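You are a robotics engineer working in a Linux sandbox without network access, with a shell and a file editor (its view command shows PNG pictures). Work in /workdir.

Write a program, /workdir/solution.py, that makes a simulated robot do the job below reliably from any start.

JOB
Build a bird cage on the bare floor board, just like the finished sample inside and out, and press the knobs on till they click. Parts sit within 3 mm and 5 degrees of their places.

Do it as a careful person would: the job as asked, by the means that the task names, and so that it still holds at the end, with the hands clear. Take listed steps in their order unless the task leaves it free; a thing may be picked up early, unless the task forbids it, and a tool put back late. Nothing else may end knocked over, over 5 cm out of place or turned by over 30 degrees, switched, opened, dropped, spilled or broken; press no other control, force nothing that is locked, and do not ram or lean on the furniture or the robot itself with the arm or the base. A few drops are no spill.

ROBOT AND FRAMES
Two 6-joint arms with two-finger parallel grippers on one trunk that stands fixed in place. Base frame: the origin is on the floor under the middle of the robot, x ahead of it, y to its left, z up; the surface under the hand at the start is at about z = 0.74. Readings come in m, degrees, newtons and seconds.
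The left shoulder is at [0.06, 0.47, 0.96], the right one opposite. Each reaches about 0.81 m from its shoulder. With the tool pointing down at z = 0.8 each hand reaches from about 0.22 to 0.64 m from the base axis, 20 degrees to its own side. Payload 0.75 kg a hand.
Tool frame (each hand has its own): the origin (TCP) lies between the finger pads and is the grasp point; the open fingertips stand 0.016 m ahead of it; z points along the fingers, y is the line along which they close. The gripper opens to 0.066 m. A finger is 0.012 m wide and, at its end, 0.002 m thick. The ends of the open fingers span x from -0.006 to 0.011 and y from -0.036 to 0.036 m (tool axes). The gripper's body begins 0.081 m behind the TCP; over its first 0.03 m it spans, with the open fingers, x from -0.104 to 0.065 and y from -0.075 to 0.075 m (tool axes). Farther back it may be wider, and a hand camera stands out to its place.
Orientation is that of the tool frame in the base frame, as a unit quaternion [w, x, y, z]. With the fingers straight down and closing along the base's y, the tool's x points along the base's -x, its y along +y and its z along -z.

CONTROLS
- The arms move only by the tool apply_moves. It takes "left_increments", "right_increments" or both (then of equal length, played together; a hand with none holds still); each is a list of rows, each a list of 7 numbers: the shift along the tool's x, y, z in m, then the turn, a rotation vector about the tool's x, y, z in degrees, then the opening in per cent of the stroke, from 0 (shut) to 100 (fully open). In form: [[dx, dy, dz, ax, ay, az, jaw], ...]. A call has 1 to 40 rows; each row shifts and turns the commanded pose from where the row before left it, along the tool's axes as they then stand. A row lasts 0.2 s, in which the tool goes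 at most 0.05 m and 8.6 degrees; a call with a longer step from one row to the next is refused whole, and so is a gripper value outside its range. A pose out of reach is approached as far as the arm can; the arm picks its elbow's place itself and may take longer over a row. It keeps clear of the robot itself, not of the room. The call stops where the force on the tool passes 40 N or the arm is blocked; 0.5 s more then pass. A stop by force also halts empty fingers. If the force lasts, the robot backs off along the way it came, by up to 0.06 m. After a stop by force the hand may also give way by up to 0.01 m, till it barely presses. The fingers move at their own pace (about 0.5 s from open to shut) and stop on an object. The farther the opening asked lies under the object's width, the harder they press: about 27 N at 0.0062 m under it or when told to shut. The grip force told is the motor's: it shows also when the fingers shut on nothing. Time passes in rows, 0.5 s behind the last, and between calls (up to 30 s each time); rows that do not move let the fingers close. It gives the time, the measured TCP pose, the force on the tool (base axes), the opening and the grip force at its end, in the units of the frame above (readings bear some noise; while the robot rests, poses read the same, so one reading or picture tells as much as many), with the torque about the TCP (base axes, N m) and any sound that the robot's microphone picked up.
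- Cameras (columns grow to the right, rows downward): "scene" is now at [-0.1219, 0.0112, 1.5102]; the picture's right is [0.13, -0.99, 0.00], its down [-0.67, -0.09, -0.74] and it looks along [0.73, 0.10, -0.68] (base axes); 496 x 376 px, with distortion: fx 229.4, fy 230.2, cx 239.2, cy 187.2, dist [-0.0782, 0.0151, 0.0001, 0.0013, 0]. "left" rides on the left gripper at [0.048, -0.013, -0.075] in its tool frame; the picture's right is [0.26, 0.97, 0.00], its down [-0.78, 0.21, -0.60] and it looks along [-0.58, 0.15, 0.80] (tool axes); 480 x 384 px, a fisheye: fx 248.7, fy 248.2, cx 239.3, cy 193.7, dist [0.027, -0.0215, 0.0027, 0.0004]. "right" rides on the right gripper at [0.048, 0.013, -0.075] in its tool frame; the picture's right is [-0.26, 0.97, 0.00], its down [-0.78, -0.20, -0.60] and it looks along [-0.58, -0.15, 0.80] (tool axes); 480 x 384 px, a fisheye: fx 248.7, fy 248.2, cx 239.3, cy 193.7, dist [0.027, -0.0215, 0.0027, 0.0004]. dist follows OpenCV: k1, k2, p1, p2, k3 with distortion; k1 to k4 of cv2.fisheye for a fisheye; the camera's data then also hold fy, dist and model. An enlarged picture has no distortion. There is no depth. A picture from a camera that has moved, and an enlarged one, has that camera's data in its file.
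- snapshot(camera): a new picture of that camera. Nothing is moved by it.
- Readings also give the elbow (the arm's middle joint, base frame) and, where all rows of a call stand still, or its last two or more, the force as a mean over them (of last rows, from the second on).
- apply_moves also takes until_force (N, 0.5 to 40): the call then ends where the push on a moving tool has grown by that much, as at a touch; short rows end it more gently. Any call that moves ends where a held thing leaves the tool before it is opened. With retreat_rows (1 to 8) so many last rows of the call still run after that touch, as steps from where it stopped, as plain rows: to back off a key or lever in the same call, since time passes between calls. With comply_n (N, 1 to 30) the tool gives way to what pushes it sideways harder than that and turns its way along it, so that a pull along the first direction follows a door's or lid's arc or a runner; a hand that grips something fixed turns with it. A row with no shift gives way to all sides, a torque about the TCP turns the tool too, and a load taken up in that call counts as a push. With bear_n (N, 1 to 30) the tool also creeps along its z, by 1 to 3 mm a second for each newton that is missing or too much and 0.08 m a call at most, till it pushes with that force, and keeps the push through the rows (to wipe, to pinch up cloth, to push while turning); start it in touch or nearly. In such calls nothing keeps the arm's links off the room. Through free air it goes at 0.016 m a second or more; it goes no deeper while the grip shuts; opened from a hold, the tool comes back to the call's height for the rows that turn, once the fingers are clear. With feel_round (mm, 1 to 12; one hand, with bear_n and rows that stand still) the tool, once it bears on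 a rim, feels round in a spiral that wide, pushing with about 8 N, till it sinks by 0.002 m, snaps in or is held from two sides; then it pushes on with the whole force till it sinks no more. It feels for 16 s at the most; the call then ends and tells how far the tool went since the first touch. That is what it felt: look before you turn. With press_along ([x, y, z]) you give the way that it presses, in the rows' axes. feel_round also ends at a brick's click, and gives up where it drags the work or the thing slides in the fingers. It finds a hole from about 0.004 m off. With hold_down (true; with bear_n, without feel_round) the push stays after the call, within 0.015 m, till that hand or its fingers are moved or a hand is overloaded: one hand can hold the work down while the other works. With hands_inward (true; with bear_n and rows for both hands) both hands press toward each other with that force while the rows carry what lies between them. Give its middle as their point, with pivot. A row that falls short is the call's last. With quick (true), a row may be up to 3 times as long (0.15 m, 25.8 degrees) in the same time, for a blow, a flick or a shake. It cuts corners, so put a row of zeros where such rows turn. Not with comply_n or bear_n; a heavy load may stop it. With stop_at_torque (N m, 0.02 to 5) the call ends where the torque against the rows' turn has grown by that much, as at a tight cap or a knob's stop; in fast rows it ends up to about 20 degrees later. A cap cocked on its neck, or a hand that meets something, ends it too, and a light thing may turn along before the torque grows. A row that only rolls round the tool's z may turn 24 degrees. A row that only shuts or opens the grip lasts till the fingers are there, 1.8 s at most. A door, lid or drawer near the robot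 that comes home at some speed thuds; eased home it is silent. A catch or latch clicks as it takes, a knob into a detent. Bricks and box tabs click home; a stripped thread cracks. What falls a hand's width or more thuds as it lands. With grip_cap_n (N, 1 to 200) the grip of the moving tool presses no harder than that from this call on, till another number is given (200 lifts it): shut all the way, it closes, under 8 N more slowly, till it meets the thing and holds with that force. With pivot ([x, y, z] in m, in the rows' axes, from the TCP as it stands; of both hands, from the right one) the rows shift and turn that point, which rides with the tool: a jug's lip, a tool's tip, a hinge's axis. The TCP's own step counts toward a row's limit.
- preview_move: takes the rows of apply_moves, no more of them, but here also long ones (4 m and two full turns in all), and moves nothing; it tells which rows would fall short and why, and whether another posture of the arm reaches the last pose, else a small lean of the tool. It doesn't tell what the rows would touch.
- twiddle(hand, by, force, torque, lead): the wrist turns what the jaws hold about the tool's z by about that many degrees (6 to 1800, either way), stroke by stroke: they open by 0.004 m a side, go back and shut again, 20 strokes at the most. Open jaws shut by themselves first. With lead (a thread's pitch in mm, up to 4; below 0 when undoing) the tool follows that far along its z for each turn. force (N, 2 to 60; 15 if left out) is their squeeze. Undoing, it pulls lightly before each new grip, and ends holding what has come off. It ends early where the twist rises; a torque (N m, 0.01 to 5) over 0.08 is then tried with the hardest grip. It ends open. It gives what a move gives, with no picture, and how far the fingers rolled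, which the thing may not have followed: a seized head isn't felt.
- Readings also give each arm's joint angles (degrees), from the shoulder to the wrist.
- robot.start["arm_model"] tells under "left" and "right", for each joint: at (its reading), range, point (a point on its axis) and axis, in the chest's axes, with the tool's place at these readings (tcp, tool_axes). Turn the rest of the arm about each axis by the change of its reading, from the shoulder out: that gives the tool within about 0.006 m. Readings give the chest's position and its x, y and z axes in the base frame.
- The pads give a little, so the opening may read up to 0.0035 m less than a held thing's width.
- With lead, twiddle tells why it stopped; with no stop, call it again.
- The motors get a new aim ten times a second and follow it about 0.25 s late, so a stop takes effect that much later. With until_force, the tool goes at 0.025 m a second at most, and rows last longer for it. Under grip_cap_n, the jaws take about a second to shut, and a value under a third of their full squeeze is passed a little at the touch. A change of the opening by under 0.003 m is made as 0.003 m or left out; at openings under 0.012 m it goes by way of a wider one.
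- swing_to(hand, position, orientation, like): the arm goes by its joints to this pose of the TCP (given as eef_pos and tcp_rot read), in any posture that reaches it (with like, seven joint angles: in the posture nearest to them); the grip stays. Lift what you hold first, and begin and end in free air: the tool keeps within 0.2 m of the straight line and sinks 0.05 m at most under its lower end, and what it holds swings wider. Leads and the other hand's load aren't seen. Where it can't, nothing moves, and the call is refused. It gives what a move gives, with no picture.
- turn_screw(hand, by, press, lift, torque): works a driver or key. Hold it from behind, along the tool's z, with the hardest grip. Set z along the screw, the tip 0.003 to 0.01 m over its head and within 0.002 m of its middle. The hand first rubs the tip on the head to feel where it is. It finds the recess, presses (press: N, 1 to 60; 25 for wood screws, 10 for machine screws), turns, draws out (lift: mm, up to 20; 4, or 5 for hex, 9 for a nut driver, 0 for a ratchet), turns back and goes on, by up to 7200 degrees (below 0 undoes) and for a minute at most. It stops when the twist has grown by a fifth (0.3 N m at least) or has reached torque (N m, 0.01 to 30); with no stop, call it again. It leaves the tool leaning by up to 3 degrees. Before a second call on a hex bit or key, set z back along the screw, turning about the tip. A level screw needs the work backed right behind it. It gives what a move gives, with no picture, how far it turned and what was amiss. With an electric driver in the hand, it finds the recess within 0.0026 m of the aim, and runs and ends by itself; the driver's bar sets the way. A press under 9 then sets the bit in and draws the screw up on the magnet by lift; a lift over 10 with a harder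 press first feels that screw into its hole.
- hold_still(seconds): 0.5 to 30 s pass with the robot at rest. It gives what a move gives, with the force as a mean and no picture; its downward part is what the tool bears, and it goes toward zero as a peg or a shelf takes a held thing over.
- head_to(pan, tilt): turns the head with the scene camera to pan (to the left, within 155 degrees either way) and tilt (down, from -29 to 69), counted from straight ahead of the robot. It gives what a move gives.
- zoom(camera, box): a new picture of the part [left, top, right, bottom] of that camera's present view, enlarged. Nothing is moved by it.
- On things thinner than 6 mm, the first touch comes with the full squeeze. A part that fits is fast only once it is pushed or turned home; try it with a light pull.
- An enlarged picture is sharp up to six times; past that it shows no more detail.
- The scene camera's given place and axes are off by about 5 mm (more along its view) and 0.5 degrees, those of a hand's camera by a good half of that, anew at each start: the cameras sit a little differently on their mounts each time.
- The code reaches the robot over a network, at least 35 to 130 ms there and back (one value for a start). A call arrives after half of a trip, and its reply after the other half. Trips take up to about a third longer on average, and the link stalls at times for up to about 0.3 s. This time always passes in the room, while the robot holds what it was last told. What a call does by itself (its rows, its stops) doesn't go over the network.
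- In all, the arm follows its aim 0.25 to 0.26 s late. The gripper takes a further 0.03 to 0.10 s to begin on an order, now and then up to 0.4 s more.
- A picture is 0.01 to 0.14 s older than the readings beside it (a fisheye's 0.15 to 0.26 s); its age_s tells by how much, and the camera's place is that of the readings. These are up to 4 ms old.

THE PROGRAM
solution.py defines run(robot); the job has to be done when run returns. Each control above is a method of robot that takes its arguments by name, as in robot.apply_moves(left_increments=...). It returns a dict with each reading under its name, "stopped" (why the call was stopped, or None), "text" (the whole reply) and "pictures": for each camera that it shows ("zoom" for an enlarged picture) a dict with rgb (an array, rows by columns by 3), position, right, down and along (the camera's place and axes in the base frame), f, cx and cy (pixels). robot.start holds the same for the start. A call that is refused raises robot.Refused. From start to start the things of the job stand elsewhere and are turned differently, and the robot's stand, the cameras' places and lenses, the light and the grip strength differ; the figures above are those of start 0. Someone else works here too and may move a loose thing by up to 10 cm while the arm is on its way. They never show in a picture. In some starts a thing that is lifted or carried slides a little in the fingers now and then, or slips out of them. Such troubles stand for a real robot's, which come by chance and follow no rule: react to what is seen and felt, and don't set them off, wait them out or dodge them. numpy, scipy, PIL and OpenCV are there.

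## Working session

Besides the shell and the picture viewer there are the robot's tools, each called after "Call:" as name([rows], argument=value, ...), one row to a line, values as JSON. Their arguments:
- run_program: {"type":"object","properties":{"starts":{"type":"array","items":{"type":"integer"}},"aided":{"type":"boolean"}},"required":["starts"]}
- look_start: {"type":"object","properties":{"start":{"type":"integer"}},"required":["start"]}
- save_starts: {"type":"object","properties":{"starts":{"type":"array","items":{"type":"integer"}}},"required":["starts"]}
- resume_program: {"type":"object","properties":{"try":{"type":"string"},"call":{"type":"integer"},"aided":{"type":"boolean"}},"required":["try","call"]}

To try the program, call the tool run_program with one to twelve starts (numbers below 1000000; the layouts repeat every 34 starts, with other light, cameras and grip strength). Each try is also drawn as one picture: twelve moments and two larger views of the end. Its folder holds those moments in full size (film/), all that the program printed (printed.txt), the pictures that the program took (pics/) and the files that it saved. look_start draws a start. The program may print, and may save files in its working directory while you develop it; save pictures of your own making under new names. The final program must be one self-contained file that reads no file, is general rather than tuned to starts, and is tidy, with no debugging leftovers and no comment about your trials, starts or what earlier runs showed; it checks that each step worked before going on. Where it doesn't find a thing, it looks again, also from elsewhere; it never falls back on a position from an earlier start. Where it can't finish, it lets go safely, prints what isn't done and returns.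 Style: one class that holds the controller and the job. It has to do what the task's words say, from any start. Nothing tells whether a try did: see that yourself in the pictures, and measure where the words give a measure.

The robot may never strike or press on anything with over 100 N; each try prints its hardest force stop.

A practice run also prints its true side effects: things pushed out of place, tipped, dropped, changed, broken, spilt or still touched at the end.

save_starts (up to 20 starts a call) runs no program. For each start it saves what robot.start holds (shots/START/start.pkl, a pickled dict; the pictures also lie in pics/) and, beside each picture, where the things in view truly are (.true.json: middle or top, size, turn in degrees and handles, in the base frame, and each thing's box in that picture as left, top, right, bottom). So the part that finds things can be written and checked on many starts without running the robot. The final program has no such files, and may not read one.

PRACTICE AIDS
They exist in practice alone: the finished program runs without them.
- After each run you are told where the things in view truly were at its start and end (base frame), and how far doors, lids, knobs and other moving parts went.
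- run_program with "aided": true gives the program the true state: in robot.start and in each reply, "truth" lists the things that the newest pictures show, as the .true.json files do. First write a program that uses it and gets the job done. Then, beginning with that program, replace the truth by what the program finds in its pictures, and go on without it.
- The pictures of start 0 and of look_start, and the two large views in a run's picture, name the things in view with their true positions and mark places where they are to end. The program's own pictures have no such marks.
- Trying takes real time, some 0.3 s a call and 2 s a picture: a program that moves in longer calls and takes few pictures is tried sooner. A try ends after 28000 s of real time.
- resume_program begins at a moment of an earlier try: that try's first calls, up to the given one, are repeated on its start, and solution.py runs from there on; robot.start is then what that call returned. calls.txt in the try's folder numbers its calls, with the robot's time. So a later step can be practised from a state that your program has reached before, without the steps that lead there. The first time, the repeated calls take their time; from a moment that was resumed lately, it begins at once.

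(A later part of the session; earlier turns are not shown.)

```bash
cd /workdir && cat src/e_move.py
```

```text
# ---------------------------------------------------------------- the robot at its job

class CageBuilder:
    """Controls the arms and the cameras, and builds the cage. A step that fails raises RuntimeError."""

    def __init__(self, robot):
        self.robot = robot
        self.chance = np.random.default_rng(0)
        self.belief = SimpleNamespace(frames=[], cov=np.zeros((0, 0)))
        self.arms = [self.new_arm("left", -1), self.new_arm("right", 1)]
        self.read(robot.start)
        for arm in self.arms:
            arm.camera = self.new_camera(arm.name, robot.start["pictures"][arm.name], arm.tool)
            arm.bracket = arm.camera.local.copy()
            loosen(self.belief, arm.camera, 5, 0.3)
        self.head = self.edge = self.site = None
        self.stale = True  # whether some thing's place has to be found anew
        self.things = [frame("platform", kind="platform")]  # those whose places are known
        self.kit, self.clicks = [], 0
        self.board = self.new_group("board", "board")
        self.sample = self.new_group("board", "sample", DESIGN)
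        self.racks = [self.new_group(kind, kind, RACKED[kind]) for kind in RACKED]
        for name in ("roof", "cup", "knob 1", "knob 2", "knob 3", "knob 4"):
            self.new_group(name.split()[0], name)
        self.parts = [thing for thing in self.kit if thing.kind in {kind for kind, *_ in DESIGN}
                      and thing.parent is not self.sample]
        for part in self.parts:
            if part.parent:
                self.seat(part, part.parent, world(part))
        self.places = [frame(kind, flat(*np.multiply(place, MM), yaw), self.board, kind) for kind, place, yaw, _ in DESIGN]
        for place, (*_, symmetry) in zip(self.places, DESIGN):
            place.symmetry, place.part, place.fast, place.tries = symmetry, None, place.kind != "knob", 0

    def new_arm(self, name, side):
        arm = SimpleNamespace(name=name, side=side, signs=np.array([side, 1, 1, side, 1, side]), seats=[], links=[],
                              mount=shift(0.06, -0.47 * side, 0.96), jaw=100.0, squeeze=200, aim=None,
                              adrift=True, held=None, grip_width=0.0, opening=STROKE, visited=[],
                              drift=np.zeros(6), friction=np.ones(6))
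        arm.shoulder = link = frame(name + " shoulder", arm.mount)
        loosen(self.belief, link, 4, 0.35)
        for k, (axis, kind, deviation) in enumerate(zip(JOINT_AXES, LINK_KINDS, JOINT_DOUBT)):
            arm.seats.append(frame(f"{name} joint {k}", parent=link))
            link = frame(f"{name} link {k}", parent=arm.seats[-1], kind=kind)
            loosen(self.belief, link, 0, deviation * np.eye(3)[axis])
            arm.links.append(link)
        arm.tool = frame(name + " hand", TOOL, link, "hand")
        loosen(self.belief, arm.tool, 0.3, 0.06)
        arm.fingers = [frame(f"{name} finger {s}", parent=arm.tool, kind=f"finger {s}") for s in (1, -1)]
        arm.body = [link for link in arm.links if link.shape] + [arm.tool] + arm.fingers
        return arm

    def new_camera(self, name, lens, parent=None):
        camera = frame(name, parent=parent)
        put(camera, lens_pose(lens))
        camera.lens, camera.tint, camera.tints = lens, np.zeros(2), []
        self.view_of(camera, lens)
        return camera

    def new_group(self, kind, name, riders=()):
        """A thing that rests on the table, with others that ride on it; its place is still unknown."""
        lead = frame(name, RESTS[kind], kind=kind)
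        self.kit += [lead] + [frame(f"{sort} {k + 1} of the {name}", flat(*np.multiply(place, MM), yaw), lead, sort)
                              for k, (sort, place, yaw, *_) in enumerate(riders)]
        return lead

    def group_of(self, lead):
        return [lead] + [thing for thing in self.kit if thing is not lead and rides_on(thing, lead)]

    def other(self, arm):
        return self.arms[arm is self.arms[0]]

    # ------------------------------------------------------------ readings

    def call(self, control, **arguments):
        reply = getattr(self.robot, control)(**arguments)
        if "left_eef_pos" in reply:
            self.read(reply)
        return reply

    def read(self, reply):
        for arm in self.arms:
            arm.joints = np.delete(reply[arm.name + "_joint angles"], 2) * arm.signs
            turn = Rotation.from_quat(np.roll(reply[arm.name + "_tcp_rot"], -1)).as_matrix()
            self.refine_joints(arm, pose(reply[arm.name + "_eef_pos"], turn), 0.05)
            arm.width = reply[arm.name + "_gripper_width"]
            for finger, side in zip(arm.fingers, (1, -1)):
                finger.local = shift(0, side * arm.width / 2)

    @staticmethod
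    def refine_joints(arm, tool, degrees):
        """Make the rounded joint readings agree with a reading of the tool's pose that is good to so many degrees."""
        links = chain(arm.mount, arm.joints)
        weight = 1 / np.repeat([0.1 * MM, degrees * DEG], 3)
        rates = joint_rates(links, tool[:3, 3]) * DEG * weight[:, None]
        arm.joints = arm.joints + np.linalg.solve(rates.T @ rates + np.eye(6) / 0.04 ** 2,
                                                  rates.T @ (weight * difference(tool, links[6])))
        for seat, link, axis, angle in zip(arm.seats, LINKS, JOINT_AXES, arm.joints):
            seat.local = link @ about(axis, angle)

    @staticmethod
    def offsets(arm):
        """How far the joints truly stand from their readings."""
        return rotvec(np.array([link.local for link in arm.links]))[np.arange(6), JOINT_AXES] / DEG

    def links_at(self, arm, joints):
        return chain(world(arm.shoulder), joints + self.offsets(arm))

    def joints_for(self, arm, tools):
        return wrap(postures(world(arm.shoulder), tools) - self.offsets(arm))

    # ------------------------------------------------------------ room to move

    def obstacles(self, arm, but=(), other_arm=True):
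        things = self.things + (self.other(arm).body if other_arm else [])
        return boxes_of([thing for thing in things if thing is not arm.held and thing not in but])

    def gaps(self, arm, joints, obstacles, width=None, enough=0.04):
        """The least gap round the arm and its hand for each set of joint angles."""
        links = self.links_at(arm, joints)
        width = np.broadcast_to(max(arm.width, arm.jaw * STROKE / 100) if width is None else width, len(links))
        carriers = [links[:, k] for k, kind in enumerate(LINK_KINDS) if kind] + [links[:, 6]]
        for side in (1, -1):
            carriers.append(links[:, 6].copy())
            carriers[-1][:, :3, 3] += side * width[:, None] / 2 * links[:, 6, :3, 1]
        poses = np.concatenate([T[:, None] @ part.shape.middles for T, part in zip(carriers, arm.body)], 1)
        return least_gaps(poses, np.concatenate([part.shape.halves for part in arm.body]), obstacles, True, enough)

    def loaded_gaps(self, arm, joints, obstacles):
        gaps = self.gaps(arm, joints, obstacles)
        if arm.held:
            poses = self.links_at(arm, joints)[:, 6:] @ arm.held.local @ arm.held.shape.middles
            gaps = np.minimum(gaps, least_gaps(poses, arm.held.shape.halves, obstacles))
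        return gaps

    def exits(self, arm, joints):
        """Joint angles that lead up and out of a posture."""
        T = self.links_at(arm, joints)[6]
        tools = [shift(z=up) @ T @ shift(z=-back) for up in (0.03, 0.07, 0.12, 0.18, 0.25) for back in (0, 0.06)]
        lifted = self.joints_for(arm, np.array(tools))[:, int(joints[4] < 0)]
        raised = joints - np.outer((8, 16, 24, 34), (0, 1, -0.5, 0, 0, 0))
        return np.vstack([lifted[np.isfinite(awkwardness(lifted))], raised])

    def route(self, arm, goal, margin=0.02):
        """Joint angles to pass through on a free way to the goal, from a random road map that is checked lazily."""
        obstacles, ends = self.obstacles(arm), np.array([arm.joints, goal])
        end_gaps = self.loaded_gaps(arm, ends, obstacles)
        ups = self.links_at(arm, ends)[:, 6, 2, :3]
        steady = 0.8 if arm.held and arm.held.kind in ("cup", "roof") else 0

        def free(joints):
            away = length((joints[:, None] - ends) * JOINT_SWEEP)
            need = np.minimum(margin, (np.minimum(end_gaps - 0.003, end_gaps / 2) + 0.08 * np.maximum(away - 0.03, 0)).min(1))
            tools = self.links_at(arm, joints)[:, 6]
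            level = (tools[:, 2, :3] @ ups.T).max(1) > steady * ups[0] @ ups[1]
            return (self.loaded_gaps(arm, joints, obstacles) >= need) & level & (tools[:, 0, 3] > 0.12)

        exits = [self.exits(arm, joints) for joints in ends]
        nodes, blocked, clear = ends, {}, set()
        for count, spread in ((0, 0), (40, 0.3), (80, 0.7), (120, 1.4)):
            first, last = [side[self.chance.integers(len(side), size=count)] for side in exits]
            more = first + np.clip(self.chance.uniform(-0.3, 1.3, (count, 1)), 0, 1) * (last - first)
            more += spread * self.chance.uniform(0, 1, (count, 1)) * (
                self.chance.standard_normal((count, 6)) * (18, 16, 22, 14, 16, 16) + (0, -16, 6, 0, 0, 0))
            more = np.vstack([more, *exits]) if count and len(nodes) == 2 else more
            more = more[np.isfinite(awkwardness(more))]
            nodes = np.vstack([nodes, more[free(more)]]) if len(more) else nodes
            spans = length((nodes[:, None] - nodes) * JOINT_SWEEP)
            cost = spans + 0.06 + sum(nearness(nodes * JOINT_SWEEP, spot * JOINT_SWEEP) for spot in blocked.values())
            for _ in range(1 + count // 2):
                for i, j in blocked:
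                    cost[i, j] = cost[j, i] = 0
                before, way = dijkstra(cost, indices=1, return_predecessors=True)[1], [0]
                if before[0] < 0:
                    break
                while way[-1] != 1:
                    way.append(before[way[-1]])
                for i, j in zip(way, way[1:]):
                    if (i, j) not in clear:
                        steps = np.linspace(nodes[i], nodes[j], 3 + int(spans[i, j] / 0.012))
                        hits = steps[~free(steps)]
                        if len(hits):
                            blocked[i, j] = hits[len(hits) // 2]
                            cost += nearness(nodes * JOINT_SWEEP, blocked[i, j] * JOINT_SWEEP)
                            break
                        clear.add((i, j))
                else:
                    return nodes[way]
        return None

    # ------------------------------------------------------------ moving

    def paced(self, arm, knots, pace):
        """Joint angles for each row along the knots, easing in and out; a pace of 1 is about 0.15 m/s."""
        tools = self.links_at(arm, knots)[:, 6]
        turns = length(rotvec(inv(tools[:-1]) @ tools[1:])) / DEG
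        steps = np.max([length(np.diff(tools[:, :3, 3], axis=0)) / 0.03, turns / 5.5,
                        np.abs(np.diff(knots, axis=0)).max(1) / 7], axis=0)
        total = np.r_[0, np.cumsum(steps + 1e-9)]
        count = int(1.2 * total[-1] / pace) + 2
        speed = np.minimum(np.minimum(np.arange(count) + 1, count - np.arange(count) - 0.5), 3.5)
        return np.stack([np.interp(np.cumsum(speed) / speed.sum() * total[-1], total, q) for q in knots.T], 1)

    def drive(self, arm, path, force=(0, 0, 0), touching=False):
        """Command joint angles row by row, ahead of them by their lag; with a force, so that the tool pushes so."""
        rows, steps = [], np.diff(np.vstack([arm.joints, path]), axis=0)
        for k, (joints, direction) in enumerate(zip(path, np.sign(steps) * (np.abs(steps).sum(0) > LEAST_TURNS))):
            links = chain(arm.mount, joints)
            rates = joint_rates(links, links[6, :3, 3])
            torques = gravity_torques(links) - (k + 1) / len(path) * np.dot(force, rates[:3])
            band = SOFTNESS[1] + SOFTNESS[2] * np.abs(torques)
            command = joints - SOFTNESS[0] * torques + direction * band * arm.friction
            start, goal = arm.aim, nudged(chain(arm.mount, command)[6], -arm.drift)
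            twist = difference(goal, start)
            count = 1 + int(max(length(twist[:3]) / 0.049, length(twist[3:]) / DEG / 8.4))
            for part in np.arange(1, count + 1) / count:
                row = inv(arm.aim) @ between(start, goal, part)
                rows.append([*row[:3, 3].tolist(), *(rotvec(row) / DEG).tolist(), arm.jaw])
                arm.aim = arm.aim @ row
        stopped = self.send(arm, rows)
        errors = (arm.joints - path[-1]) * np.abs(direction)
        if not touching and not stopped and np.abs(errors).max() < 2:
            most = np.repeat([2 * MM, 0.45 * DEG], 3)
            arm.drift += (0.1 if self.parked(arm) else 0.27) * np.clip(rates @ errors * DEG, -most, most)
            arm.friction = np.clip(arm.friction - 0.03 * np.clip(errors, -0.45, 0.45) * direction / band, 0.6, 1.6)
        return stopped

    def send(self, arm, rows, **options):
        """Run rows, and tell whether they were stopped; the commanded pose is then no longer known well."""
        for first in range(0, len(rows), 40):
            reply = self.call("apply_moves", **{arm.name + "_increments": rows[first:first + 40]}, **options)
            self.clicks += any(sound in reply["text"].partition("heard")[2] for sound in ("snap", "click"))
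            if reply["stopped"]:
                arm.aim, arm.adrift = chain(arm.mount, arm.joints)[6], True
                break
        loosen(self.belief, arm.tool, 0.08, 0.02)
        if arm.held and (arm.width < 0.3 * arm.grip_width or "left the tool" in str(reply["stopped"])):
            part, arm.held = arm.held, None
            attach(part, None)
            self.forget(part)
            raise RuntimeError(f"the {part.name} has slipped out of the fingers")
        return bool(reply["stopped"])

    def swing(self, arm, joints):
        """Go to joint angles by the robot's own joint move, after which the commanded pose is known."""
        T = chain(arm.mount, joints)[6]
        turn = np.roll(Rotation.from_matrix(T[:3, :3]).as_quat(), 1)
        try:
            self.call("swing_to", hand=arm.name, position=T[:3, 3].tolist(), orientation=turn.tolist(),
                      like=np.insert(joints * arm.signs, 2, 0).tolist())
        except self.robot.Refused as refusal:
            raise RuntimeError(f"the {arm.name} arm can't swing: {refusal}") from refusal
        arm.aim, arm.adrift = T, False

    def travel(self, arm, goal):
        """Go through free air to the joint angles."""
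        for _ in range(3):
            if arm.adrift and self.loaded_gaps(arm, arm.joints[None], self.obstacles(arm))[0] > 0.02:
                self.swing(arm, arm.joints)
            way = self.route(arm, goal)
            if way is None and not self.parked(self.other(arm)) and not self.other(arm).held:
                self.park(self.other(arm))
                way = self.route(arm, goal)
            if way is None:
                way = self.route(arm, goal, 0.008)
            if way is None:
                raise RuntimeError(f"the {arm.name} arm finds no free way")
            legs = [self.paced(arm, np.linspace(a, b, 12), 0.8 if arm.held else 1.2) for a, b in zip(way, way[1:])]
            self.drive(arm, np.vstack(legs))
            arm.tool.local = TOOL.copy()
            loosen(self.belief, arm.tool, 0.3, 0.06, afresh=True)
            if np.abs(arm.joints - goal).max() < 3 and not arm.adrift:
                return
            arm.adrift = True
        raise RuntimeError(f"the {arm.name} arm doesn't get to its goal")

    def line(self, arm, *goals):
        """Joint angles that take the tool along straight lines through the poses; None if it can't go so."""
        tools = [world(arm.tool)]
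        for goal in goals:
            start, twist = tools[-1], difference(goal, tools[-1])
            count = 1 + int(length(twist[:3]) / 0.008 + length(twist[3:]) / DEG / 3)
            tools += [between(start, goal, part) for part in np.arange(1, count + 1) / count]
        knots = self.joints_for(arm, np.array(tools) @ inv(arm.tool.local) @ TOOL)[:, int(arm.joints[4] < 0)]
        knots[0] = arm.joints
        inside = np.all((knots > JOINT_LIMITS[0] + 1) & (knots < JOINT_LIMITS[1] - 1))
        return knots if inside and np.abs(np.diff(knots, axis=0)).max() < 20 else None

    def slide(self, arm, *goals, pace=0.4, **how):
        knots = self.line(arm, *goals)
        if knots is None:
            raise RuntimeError(f"the {arm.name} arm can't move straight there")
        return self.drive(arm, self.paced(arm, knots, pace), **how)

    def set_jaws(self, arm, width, squeeze=None):
        """Open or shut the fingers to a width, pressing no harder than the squeeze."""
        arm.jaw = float(np.clip(100 * width / STROKE, 0, 100))
        options = {} if squeeze in (None, arm.squeeze) else {"grip_cap_n": squeeze}
        arm.squeeze = squeeze or arm.squeeze
        return self.send(arm, [[0.0] * 6 + [arm.jaw]] * 3, **options)

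    @staticmethod
    def parking(arm):
        return np.array([-8.0 * arm.side, -25, 100, 0, 95, 0])

    def parked(self, arm):
        return np.abs(arm.joints - self.parking(arm)).max() < 4

    def park(self, arm):
        if not self.parked(arm):
            self.travel(arm, self.parking(arm))
```

```bash
cd /workdir && cat src/f_look.py
```

```text
    # ------------------------------------------------------------ looking

    def scenery(self):
        return self.things + self.arms[0].body + self.arms[1].body

    @staticmethod
    def view_of(camera, lens):
        view = SimpleNamespace(lens=lens, camera=camera, rgb=lens["rgb"].astype(np.float32))
        tint = colour_cast(view) if len(camera.tints) < 9 else None
        if tint is not None:
            camera.tints.append(tint)
            camera.tint = np.median(camera.tints, 0)
        return view

    def picture(self, camera, points=None, margin=0.02):
        """A new view, enlarged round the points where that gains something."""
        whole = SimpleNamespace(lens=camera.lens, camera=camera)
        size, half = np.array(camera.lens["rgb"].shape[1::-1]), np.inf
        if points is not None:
            uv = np.clip(pixels(whole, points), 0, size)
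            scale = camera.lens["f"] / length(np.mean(points, 0) - world(camera)[:3, 3])
            half = max(np.ptp(uv, axis=0).max() / 2 + margin * scale, 0.045 * scale, 40)
        if half < 135:
            middle = np.clip((uv.min(0) + uv.max(0)) / 2, half, size - half)
            box = np.r_[middle - half, middle + half].astype(int).tolist()
            lens = self.call("zoom", camera=camera.name, box=box)["pictures"]["zoom"]
        else:
            lens = self.call("snapshot", camera=camera.name)["pictures"][camera.name]
        for arm in self.arms:
            if arm.camera is camera:
                self.refine_joints(arm, lens_pose(lens) @ inv(arm.bracket), 0.02)
        return self.view_of(camera, lens)

    def shows(self, camera, points, but=()):
        """Which of the points a camera sees, through the given things if need be."""
        whole = SimpleNamespace(lens=camera.lens, camera=camera, rgb=camera.lens["rgb"])
        eye = world(camera)[:3, 3]
        depth = cast([thing for thing in self.scenery() if thing not in but], eye, unit(points - eye)).depth
        return in_picture(whole, points, 15) & (depth > length(points - eye) - 0.012)

    def match(self, views, targets, least=None):
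        """Fit the targets to the views; the belief stays as it was unless the first of them matches well."""
        memory = remember(self.belief)
        result = fit(self.belief, views, self.scenery(), targets)
        result.good = (result.match[targets[0].name] > (least or fair_match(targets[0]))
                       and result.strain < (12 if result.overall > 0.7 else 7))
        if not result.good:
            recall(self.belief, memory)
        return result

    def best_of(self, group, poses, views, place, turn, least=0.42):
        """Try poses for the first of a group of things, each with so much doubt, and keep the one that fits best."""
        lead, best = group[0], None
        loosen(self.belief, lead, 0, 0)
        memory = remember(self.belief)
        for T in poses:
            put(lead, T)
            loosen(self.belief, lead, place, turn, afresh=True)
            result = fit(self.belief, views, self.scenery(), group)
            counts = np.array([result.count[thing.name] for thing in group])
            worth = counts @ [result.match[thing.name] for thing in group] / (counts.sum() + 8)
            if worth > least:
                least, best = worth, remember(self.belief)
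            recall(self.belief, memory)
        if best:
            recall(self.belief, best)
        return least if best else 0

    def viewpoints(self, arm, points, distance, preference=None, but=(), keep_off=None):
        """Joint angles, the best first, from which the hand's camera sees the points well."""
        count, middle = 3000, points.mean(0)
        turns = (about(2, self.chance.uniform(-180, 180, count)) @ about(1, self.chance.uniform(110, 175, count))
                 @ about(2, self.chance.uniform(-180, 180, count)))
        ways, ranges = turns[:, :3, 2].copy(), distance * self.chance.uniform(1, 1.5, count)
        eyes = middle - ways * ranges[:, None]
        tools = turns @ about(1, 20) @ about(0, -5 * arm.side)
        tools[:, :3, 3] = eyes - tools[:, :3, :3] @ arm.camera.local[:3, 3]
        joints = self.joints_for(arm, tools)[:, 0]
        cost = awkwardness(joints) + 0.7 * length((joints - arm.joints) * JOINT_SWEEP) + 2 * ranges / distance
        cost = np.nan_to_num(cost + (preference(ways, joints) if preference else 0), nan=np.inf, posinf=np.inf)
        order = [k for k in np.argsort(cost)[:500] if np.isfinite(cost[k])]
        obstacles = self.obstacles(arm)
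        if keep_off is not None:
            obstacles = [np.concatenate(pair) for pair in zip(obstacles, keep_off)]
        order = np.array(order, int)[self.loaded_gaps(arm, joints[order], obstacles) > 0.03][:40] if order else []
        if not len(order):
            return []
        blockers = [thing for thing in self.things + self.other(arm).body if thing not in but]
        for k in order:
            depth = cast(blockers, eyes[k], unit(points - eyes[k])).depth
            cost[k] += 5 * np.mean(depth < length(points - eyes[k]) - 0.012)
        return joints[order[np.argsort(cost[order])]]

    def go_to_see(self, arm, points, distance=0.2, **wishes):
        for joints in self.viewpoints(arm, points, distance, **wishes)[:3]:
            if self.route(arm, joints) is not None:
                self.travel(arm, joints)
                return True
        return False

    # ------------------------------------------------------------ finding the things

    def missing(self):
        return [thing for thing in self.kit if thing.parent is None and thing not in self.things]

    def forget(self, lead):
        self.things = [thing for thing in self.things if not rides_on(thing, lead)]
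        self.stale = True

    def find(self, lead, views):
        """Look for a thing that rests on the table, with those that ride on it."""
        group, others = self.group_of(lead), self.scenery()
        small = np.ptp(corners(group), axis=0).max() < 0.08
        self.things += group
        loosen(self.belief, lead, 0, 0)
        memory = remember(self.belief)
        for view in views:
            poses = likely_poses(view, unexplained(view, others), group, RESTS[lead.kind], WORK_AREA, self.chance)
            if lead.kind == "knob":
                poses = [spun for T in poses for spun in knob_turns(T, 45)]
            if self.best_of(group, poses, [view], *(((4, 4, 0), (0, 0, 20)) if small else ((7, 7, 0), (0, 0, 4)))):
                found = world(lead).copy()
                recall(self.belief, memory)
                put(lead, found)
                loosen(self.belief, lead, (4, 4, 0) if small else (8, 8, 0), (0, 0, 15 if small else 2), afresh=True)
                if self.match([self.picture(view.camera, corners(group))], group, 0.5).good:
                    return
        self.forget(lead)

    def table_view(self, low, high):
        spots = np.array([(x, y, TABLE_Z) for x in (0.22, 0.88) for y in (low, high)])
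        return self.picture(self.head, spots, 0)

    def table_views(self):
        return [self.table_view(y - 0.2, y + 0.2) for y in (0.0, -0.36, 0.36)]

    def misplaced(self, views):
        """The large things on the table that don't show where they are believed to be."""
        out = []
        for lead in self.kit:
            if lead.parent is None and lead in self.things and lead not in [self.sample] + self.loose_and_small():
                memory = remember(self.belief)
                loosen(self.belief, lead, (1, 1, 0), (0, 0, 0.5))
                result = fit(self.belief, views, self.scenery(), [lead])
                recall(self.belief, memory)
                if result.count[lead.name] > 9 and result.match[lead.name] < 0.35:
                    out.append(lead)
        return out

    def review(self):
        """Check that the large things are where they are believed to be, and look for whatever has gone astray."""
        if self.stale or self.misplaced(self.table_views()):
            self.gather()

    def gather(self):
        """With the arms out of the way, look over the table for the things whose places aren't known."""
        for arm in self.arms:
            self.park(arm)
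        views = self.table_views()
        for lead in self.misplaced(views):
            self.forget(lead)
        whole = self.table_view(-0.5, 0.55)
        for lead in self.missing():
            self.find(lead, views if lead.kind in ("knob", "cup") else [whole] + views)
        self.stale = False

    def search(self):
        """Look for the missing things with the hands' cameras, at the spots that the head doesn't see."""
        spots = np.array([(x, y, TABLE_Z + 0.01) for x in np.arange(0.27, 0.75, 0.025) for y in np.arange(-0.6, 0.6, 0.025)])
        spots = spots[least_gaps(np.array([[pose(spot)] for spot in spots]), np.zeros((1, 3)), boxes_of(self.things)) > 0.008]
        spots = spots[~self.shows(self.head, spots)]
        while len(spots) and self.missing():
            near = length(spots[:, None] - spots) < 0.09
            patch = near[near.sum(1).argmax()]
            arm = self.arms[int(spots[patch, 1].mean() < 0)]
            if self.go_to_see(arm, spots[patch], 0.22):
                view = self.picture(arm.camera)
                for lead in self.missing():
                    self.find(lead, [view])
                patch |= self.shows(arm.camera, spots) & (length(spots - world(arm.camera)[:3, 3]) < 0.35)
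            spots = spots[~patch]
        self.stale = False

    def look_round(self):
        """Place the hands' cameras by the fingers that they see, and turn the head to the table."""
        for arm in self.arms:
            self.match([self.view_of(arm.camera, arm.camera.lens)], arm.fingers)
            loosen(self.belief, arm.camera, (0.15, 0.15, 0.6), 0, world(arm.tool))
            self.swing(arm, self.parking(arm))
        self.call("head_to", pan=0, tilt=48)
        lens = self.call("snapshot", camera="scene")["pictures"]["scene"]
        self.head = self.new_camera("scene", lens)
        loosen(self.belief, self.head, (5, 5, 8), 0.5, world(self.head))
        self.edge = table_edge(self.view_of(self.head, lens))

    def calibrate(self, arm):
        """Find the joints' errors from views of the known things, taken in postures that differ much."""
        def sameness(_, joints):
            visited = [self.parking(arm)] + arm.visited
            return -np.minimum(length((joints[:, None] - visited) * (2, 1, 1, 1, 1, 0.5)).min(1), 90) / 30

        while len(arm.visited) < 4:
            if not self.go_to_see(arm, corners([self.board]), 0.28, preference=sameness):
                raise RuntimeError(f"the {arm.name} hand gets no view of the board")
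            targets = [thing for thing in self.kit if thing in self.things and thing.kind != "knob"]
            if not self.match([self.picture(arm.camera)], targets).good:
                raise RuntimeError("the board isn't where it was")
            arm.visited.append(arm.joints)
        self.park(arm)

    def seat(self, part, holder, T):
        """Take it that the part sits in its holder at this pose, but for its play."""
        part.parent = holder
        put(part, T)
        place, turn = PLAY[part.kind.split()[-1]]
        loosen(self.belief, part, place, turn, T, afresh=True)
        if holder.kind == "wall rack":
            loosen(self.belief, part, (2, 0, 0), (2, 0, 0), T)

    def views_of(self, points, but=(), margin=0.02):
        """Views from all cameras that have a fair share of the points in sight."""
        views = []
        for camera in [self.head] + [arm.camera for arm in self.arms]:
            seen = self.shows(camera, points, but)
            if seen.mean() > 0.25 and (camera is self.head or length(world(camera)[:3, 3] - points.mean(0)) < 0.42):
                views.append(self.picture(camera, points[seen], margin))
        return views
```

```bash
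cd /workdir && cat src/g_plan.py
```

```text
    # ------------------------------------------------------------ choosing grips and spots

    def stances(self, arm, places, grips, rise):
        """How awkward each grip is at each place, and the joints: backed off, at the place, half risen and risen."""
        tools = places[:, None] @ grips
        joints = self.joints_for(arm, np.stack([tools @ shift(z=-BACK_OFF), tools, shift(z=rise / 2) @ tools,
                                                shift(z=rise) @ tools], 2))
        cost = awkwardness(joints).max(-2)
        cost[np.abs(np.diff(joints, axis=-3)).max((-3, -1)) > 50] = np.inf
        return cost.min(-1), np.take_along_axis(joints, cost.argmin(-1)[..., None, None, None], -2)[..., 0, :]

    def tightness(self, arm, joints, width, opening, obstacles):
        """A cost for each stance that grows as the arm comes near to things."""
        if not len(joints):
            return np.zeros(0)
        way = np.concatenate([joints, (joints[:, :2] + joints[:, 1:3]) / 2], 1)
        widths = np.tile([opening, opening, width, width, opening, width], len(way))
        gaps = self.gaps(arm, way.reshape(-1, 6), obstacles, widths, 0.018).reshape(len(way), -1)
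        gaps = np.minimum(gaps.min(1), gaps[:, 0] / 2)
        return np.where(gaps > 0.0012, (np.maximum(0.009 - gaps, 0) / 0.005) ** 2, np.inf)

    def lift_of(self, part, how):
        return max(how.lift, how.depth + HOVER) if part.parent is self.board and how.depth else how.lift

    def takes(self, arm, part, how, but=()):
        """The cost of taking a part where it is by each grip, and the stances."""
        (cost,), (joints,) = self.stances(arm, world(part)[None], how.tools, self.lift_of(part, how))
        able, obstacles = np.isfinite(cost), self.obstacles(arm, [part, *but], other_arm=False)
        cost[able] += how.costs[able] + self.tightness(arm, joints[able], how.width, how.opening, obstacles)
        return cost, joints

    def offers(self, part, how):
        """For each arm that can take a part, or already holds it, the grips with their costs and stances."""
        for arm in self.arms:
            if arm.held is part:
                return [(arm, inv(part.local)[None], np.zeros(1), arm.joints[None])]
        found = [(arm, *self.takes(arm, part, how)) for arm in self.arms if not arm.held]
        return [(arm, how.tools[np.isfinite(cost)], cost[np.isfinite(cost)], joints[np.isfinite(cost), 0])
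                for arm, cost, joints in found if np.isfinite(cost).any()]

    def plan(self, part, how, offers, goals, rise, extra=0.0, but=None):
        """The best of the offered grips to take a part to one of the goals, each of which may cost extra."""
        best = SimpleNamespace(cost=np.inf, part=part)
        for arm, grips, taking, take in offers if len(goals) else ():
            obstacles = self.obstacles(arm, [part, but], other_arm=False)
            putting, put_down = self.stances(arm, shift(z=how.drop) @ goals, grips, rise - how.drop)
            total = putting + taking + np.reshape(extra, (-1, 1))
            order = np.argsort(total, axis=None)[:min(np.isfinite(total).sum(), 1500)]
            for first in range(0, len(order), 20):
                goal, grip = np.unravel_index(order[first:first + 20], total.shape)
                if total[goal[0], grip[0]] > best.cost:
                    break
                cost = total[goal, grip] + self.tightness(arm, put_down[goal, grip], how.width, how.width + 0.01, obstacles)
                k = cost.argmin()
                if cost[k] < best.cost:
                    best = SimpleNamespace(cost=cost[k], arm=arm, part=part, how=how, grip=grips[grip[k]],
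                                           goal=goals[goal[k]], start=world(part).copy(), place=None,
                                           take=take[grip[k]], hover=put_down[goal[k], grip[k], 3])
        return best

    @staticmethod
    def goals(place, board):
        """The poses that look the same as a part in its place, on a board with the given pose."""
        return board @ place.local @ about(2, np.arange(0, 360, place.symmetry))

    def plans_for(self, part, places):
        """A plan to take the part to each of the places."""
        how, plans = HANDLING[part.kind], []
        offers = self.offers(part, how)
        for place in places:
            goals = self.goals(place, world(self.board))[:None if place.kind == part.kind else 0]
            plans.append(self.plan(part, how, offers, goals, how.depth + HOVER, but=place.part))
            plans[-1].place = place
        return plans

    def share_out(self, parts, places):
        """The plans that bring the parts to the places at the least cost, and that cost."""
        plans = [self.plans_for(part, places) for part in parts]
        cost = np.reshape([min(plan.cost, 20) + 99 * (plan.part.kind != plan.place.kind) for row in plans for plan in row],
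                          (len(parts), len(places)))
        pairs = linear_sum_assignment(cost)
        return [plans[i][j] for i, j in zip(*pairs)], cost[pairs].sum()

    @staticmethod
    @contextmanager
    def supposing(moves):
        """Suppose for a while that parts have gone to other poses."""
        before = [(part, part.local) for part, _ in moves]
        for part, T in moves:
            put(part, T)
        yield
        for part, local in before:
            part.local = local

    def first_of(self, parts, places):
        """The plan to go on with: the one after which the rest is easiest."""
        def outlook(plan):
            with self.supposing([(plan.part, plan.goal)]):
                return 1.2 * plan.cost + self.share_out([part for part in parts if part is not plan.part],
                                                        [place for place in places if place is not plan.place])[1]

        plans = self.share_out(parts, places)[0]
        return min([plan for plan in plans if np.isfinite(plan.cost)], key=outlook, default=plans[0])

    def placing(self, arm, place, boards):
        """How awkward each grip is at a place, for each pose of the board."""
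        how = HANDLING[place.kind]
        goals = np.array([self.goals(place, board)[::max(1, 45 // place.symmetry)] for board in boards])
        cost = self.stances(arm, shift(z=how.drop) @ goals.reshape(-1, 4, 4), how.tools, how.depth + HOVER - how.drop)[0]
        return cost.reshape(*goals.shape[:2], -1).min(1)

    def onward(self, kind, spots, board):
        """How awkward it is to take a part from each of the spots to a place, on a board with the given pose."""
        how, cost = HANDLING[kind], np.full(len(spots), 12.0)
        for arm in self.arms if len(spots) else ():
            placing = np.min([self.placing(arm, place, [board])[0] for place in self.places
                              if place.kind == kind and not place.part], 0) + how.costs
            cost = np.minimum(cost, (self.stances(arm, spots, how.tools, how.lift)[0] + placing).min(1))
        return cost

    @staticmethod
    def room(thing, poses, obstacles):
        """The gap between a thing in each pose and some boxes."""
        return least_gaps(poses[:, None] @ thing.shape.middles, thing.shape.halves, obstacles, False, 0.12)

    def on_table(self, poses, points):
        """How far inside the table's front edge the points lie, at the least, for each pose."""
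        spots = poses @ np.c_[points, np.ones(len(points))].T
        return (spots[:, 0] - self.edge(spots[:, 1])).min(1)

    def plan_aside(self, part, way=()):
        """A plan to lay a part on a free spot, out of the way of the cage, from where it can go to its place."""
        how = HANDLING.get("lying " + part.kind, HANDLING[part.kind])
        spots = np.array([flat(*spot, 0, yaw) for *spot, yaw in
                          self.chance.uniform((0.27, -0.52, 0), (0.68, 0.55, 360), (2500, 3))]) @ RESTS[part.kind]
        spots[:100, :2, 3] = world(part)[:2, 3]
        room = self.room(part, spots, boxes_of([thing for thing in self.things if thing is not part]))
        room = np.minimum(room, self.room(part, spots, swept(self.board, [self.site])) - 0.04)
        room = np.minimum(room, self.room(part, spots, way)) if len(way) else room
        inside = self.on_table(spots, corners([frame("", kind=part.kind)]))
        good = np.flatnonzero((room > 0.018) & (inside > 0.02))[:300]
        extra = (self.onward(part.kind, spots[good], self.site) + (np.maximum(0.08 - room[good], 0) / 0.04) ** 2
                 + np.maximum(0.05 - inside[good], 0) / 0.03 + 2 * length(spots[good, :2, 3] - world(part)[:2, 3]))
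        best = np.argsort(extra)[:60]
        return self.plan(part, how, self.offers(part, how), spots[good[best]], how.lift, extra[best])

    def hemmed_in(self):
        """The knobs that can't be taken well once the cage stands."""
        parts, places = [sorted((thing for thing in group if thing.kind != "knob"), key=lambda thing: thing.kind)
                         for group in (self.parts, self.places)]
        with self.supposing([(part, world(place)) for part, place in zip(parts, places)]):
            return [knob for knob in self.loose_and_small() if knob.kind == "knob"
                    and self.room(knob, world(knob)[None], boxes_of([self.board]))[0] < 0.11
                    and min(self.takes(arm, knob, HANDLING["lying knob"])[0].min() for arm in self.arms) > 2]

    def loose_and_small(self):
        return [part for part in self.parts if part in self.things and part.parent is None and part.kind in ("knob", "cup")]

    def sweep(self, thing, goal):
        """Poses along which a thing can be dragged to a goal, the small things in that way, and a cost."""
        small, start = self.loose_and_small(), world(thing)
        large = boxes_of([other for other in self.things if other not in small and not rides_on(other, thing)])
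        twist, count = difference(goal, start), 40
        vias = twist * self.chance.uniform(0, 1, (count, 2))[:, [0, 0, 0, 1, 1, 1]]
        vias[:, :2] += self.chance.normal(0, 0.03, (count, 2))
        vias[0] = twist / 2
        paths = np.array([[nudged(start, t) for t in np.vstack([np.linspace(0, via, 9), np.linspace(via, twist, 9)[1:]])]
                          for via in vias])
        poses = paths.reshape(-1, 4, 4)
        room = self.room(thing, poses, large).reshape(count, -1)
        hits = np.array([self.room(thing, poses, boxes_of([other])).reshape(count, -1)[:, 1:].min(1) < 0.01 for other in small])
        cost = (np.maximum(np.minimum(room[:, 0] - 0.002, 0.012) - room.min(1), 0) / 0.003 + np.sum(hits, 0)
                + 3 * (length(vias[:, :2]) + length(vias[:, :2] - twist[:2])))
        k = cost.argmin()
        return SimpleNamespace(path=paths[k], cost=cost[k], in_way=[other for other, hit in zip(small, hits) if hit[k]])

    def best_site(self, thing, poses, cost):
        """Of the poses with their costs, the best one to drag a thing to."""
        cost = cost + 0.6 * sum(self.room(thing, poses, boxes_of([other])) < 0.01 for other in self.loose_and_small())
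        return poses[min(np.argsort(cost)[:8], key=lambda k: cost[k] + 0.5 * self.sweep(thing, poses[k]).cost)]

    def free_sites(self, thing, poses, feet):
        """Those of the poses in which a thing is clear of the other large things, with its feet on the table."""
        small = self.loose_and_small()
        large = boxes_of([other for other in self.things if other not in small and not rides_on(other, thing)])
        poses = poses[(self.room(thing, poses, large) > 0.02) & (self.on_table(poses, feet) > 0.006)]
        if not len(poses):
            raise RuntimeError(f"there is no room for the {thing.name} within reach")
        return poses

    def building_site(self):
        """A pose of the board in which the arms reach all its places."""
        boards = np.array([flat(x, y, 0, yaw) @ RESTS["board"] for x in np.arange(0.36, 0.5, 0.02)
                           for y in np.arange(-0.1, 0.19, 0.025) for yaw in range(0, 360, 15)])
        boards = self.free_sites(self.board, boards, np.array([(x, y, 0) for x, y in SOCKETS]) * MM)
        boards = boards[np.argsort(boards[:, 0, 3] + 0.3 * np.abs(boards[:, 1, 3] - 0.04))[:260]]
        cost = 0.6 * length(rotvec(boards @ inv(world(self.board))))
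        for kind in sorted({place.kind for place in self.places}):
            how, parts = HANDLING[kind], [part for part in self.parts if part.kind == kind and part in self.things]
            # Taking a part is counted no dearer than laying it aside first.
            taking = [np.min([how.costs + 4] + [self.takes(arm, part, how, self.parts)[0] for part in parts], 0)
                      for arm in self.arms]
            for place in self.places:
                if place.kind == kind and kind != "cup":
                    cost += np.minimum(15, np.min([(self.placing(arm, place, boards) + grips).min(1)
                                                   for arm, grips in zip(self.arms, taking)], 0))
        return self.best_site(self.board, boards, cost)

    def rack_site(self, part):
        """A pose of its rack from which a part can go to its place; the nearer to the rack's own, the better."""
        rack, spread = part.parent, np.array([0.04, 0.04, 0, 0, 0, 15 * DEG])
        racks = np.array([nudged(world(rack), twist) for twist in self.chance.standard_normal((400, 6)) * spread])
        racks = self.free_sites(rack, racks, corners([frame("", kind=rack.kind)]) * 0.7)
        away = np.array([self.displacement(T, rack.home) for T in racks])
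        return self.best_site(rack, racks, self.onward(part.kind, racks @ part.local, world(self.board)) + away + (away > 1))

    @staticmethod
    def displacement(T, home):
        """How far a rack stands from its own pose; up to 1, it may be left so."""
        off = difference(T, home)
        return max(length(off[:3]) / 0.03, length(off[3:]) / (15 * DEG))

    def plan_pull(self, thing, path):
        """The arm and grip that drag a thing best, and farthest, along a path."""
        best = SimpleNamespace(cost=np.inf)
        for arm, how in itertools.product(self.arms, [how for name, how in HANDLING.items() if name.endswith(thing.kind)]):
            awkward, joints = self.stances(arm, path, how.tools, how.lift)
            awkward[1:][np.abs(np.diff(joints[:, :, 1], axis=0)).max(-1) > 30] = np.inf
            cost = np.maximum.accumulate(awkward) + how.costs + np.linspace(10, 0, len(path))[:, None]
            cost[:2] = np.inf
            obstacles = self.obstacles(arm, self.group_of(thing), other_arm=False)
            taking = self.takes(arm, thing, how)[0]
            for grip in np.argsort(cost.min(0) + taking)[:25]:
                able = np.isfinite(np.maximum.accumulate(awkward[:, grip]))
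                tight = np.full(len(path), np.inf)
                tight[able] = self.tightness(arm, joints[able, grip], how.width, how.width, obstacles)
                total = cost[:, grip] + np.maximum.accumulate(tight) + taking[grip]
                if total.min() < best.cost:
                    best = SimpleNamespace(cost=total.min(), arm=arm, part=thing, how=how, grip=how.tools[grip],
                                           start=path[0], take=joints[0, grip, 0], path=path[1:total.argmin() + 1])
        return best
```

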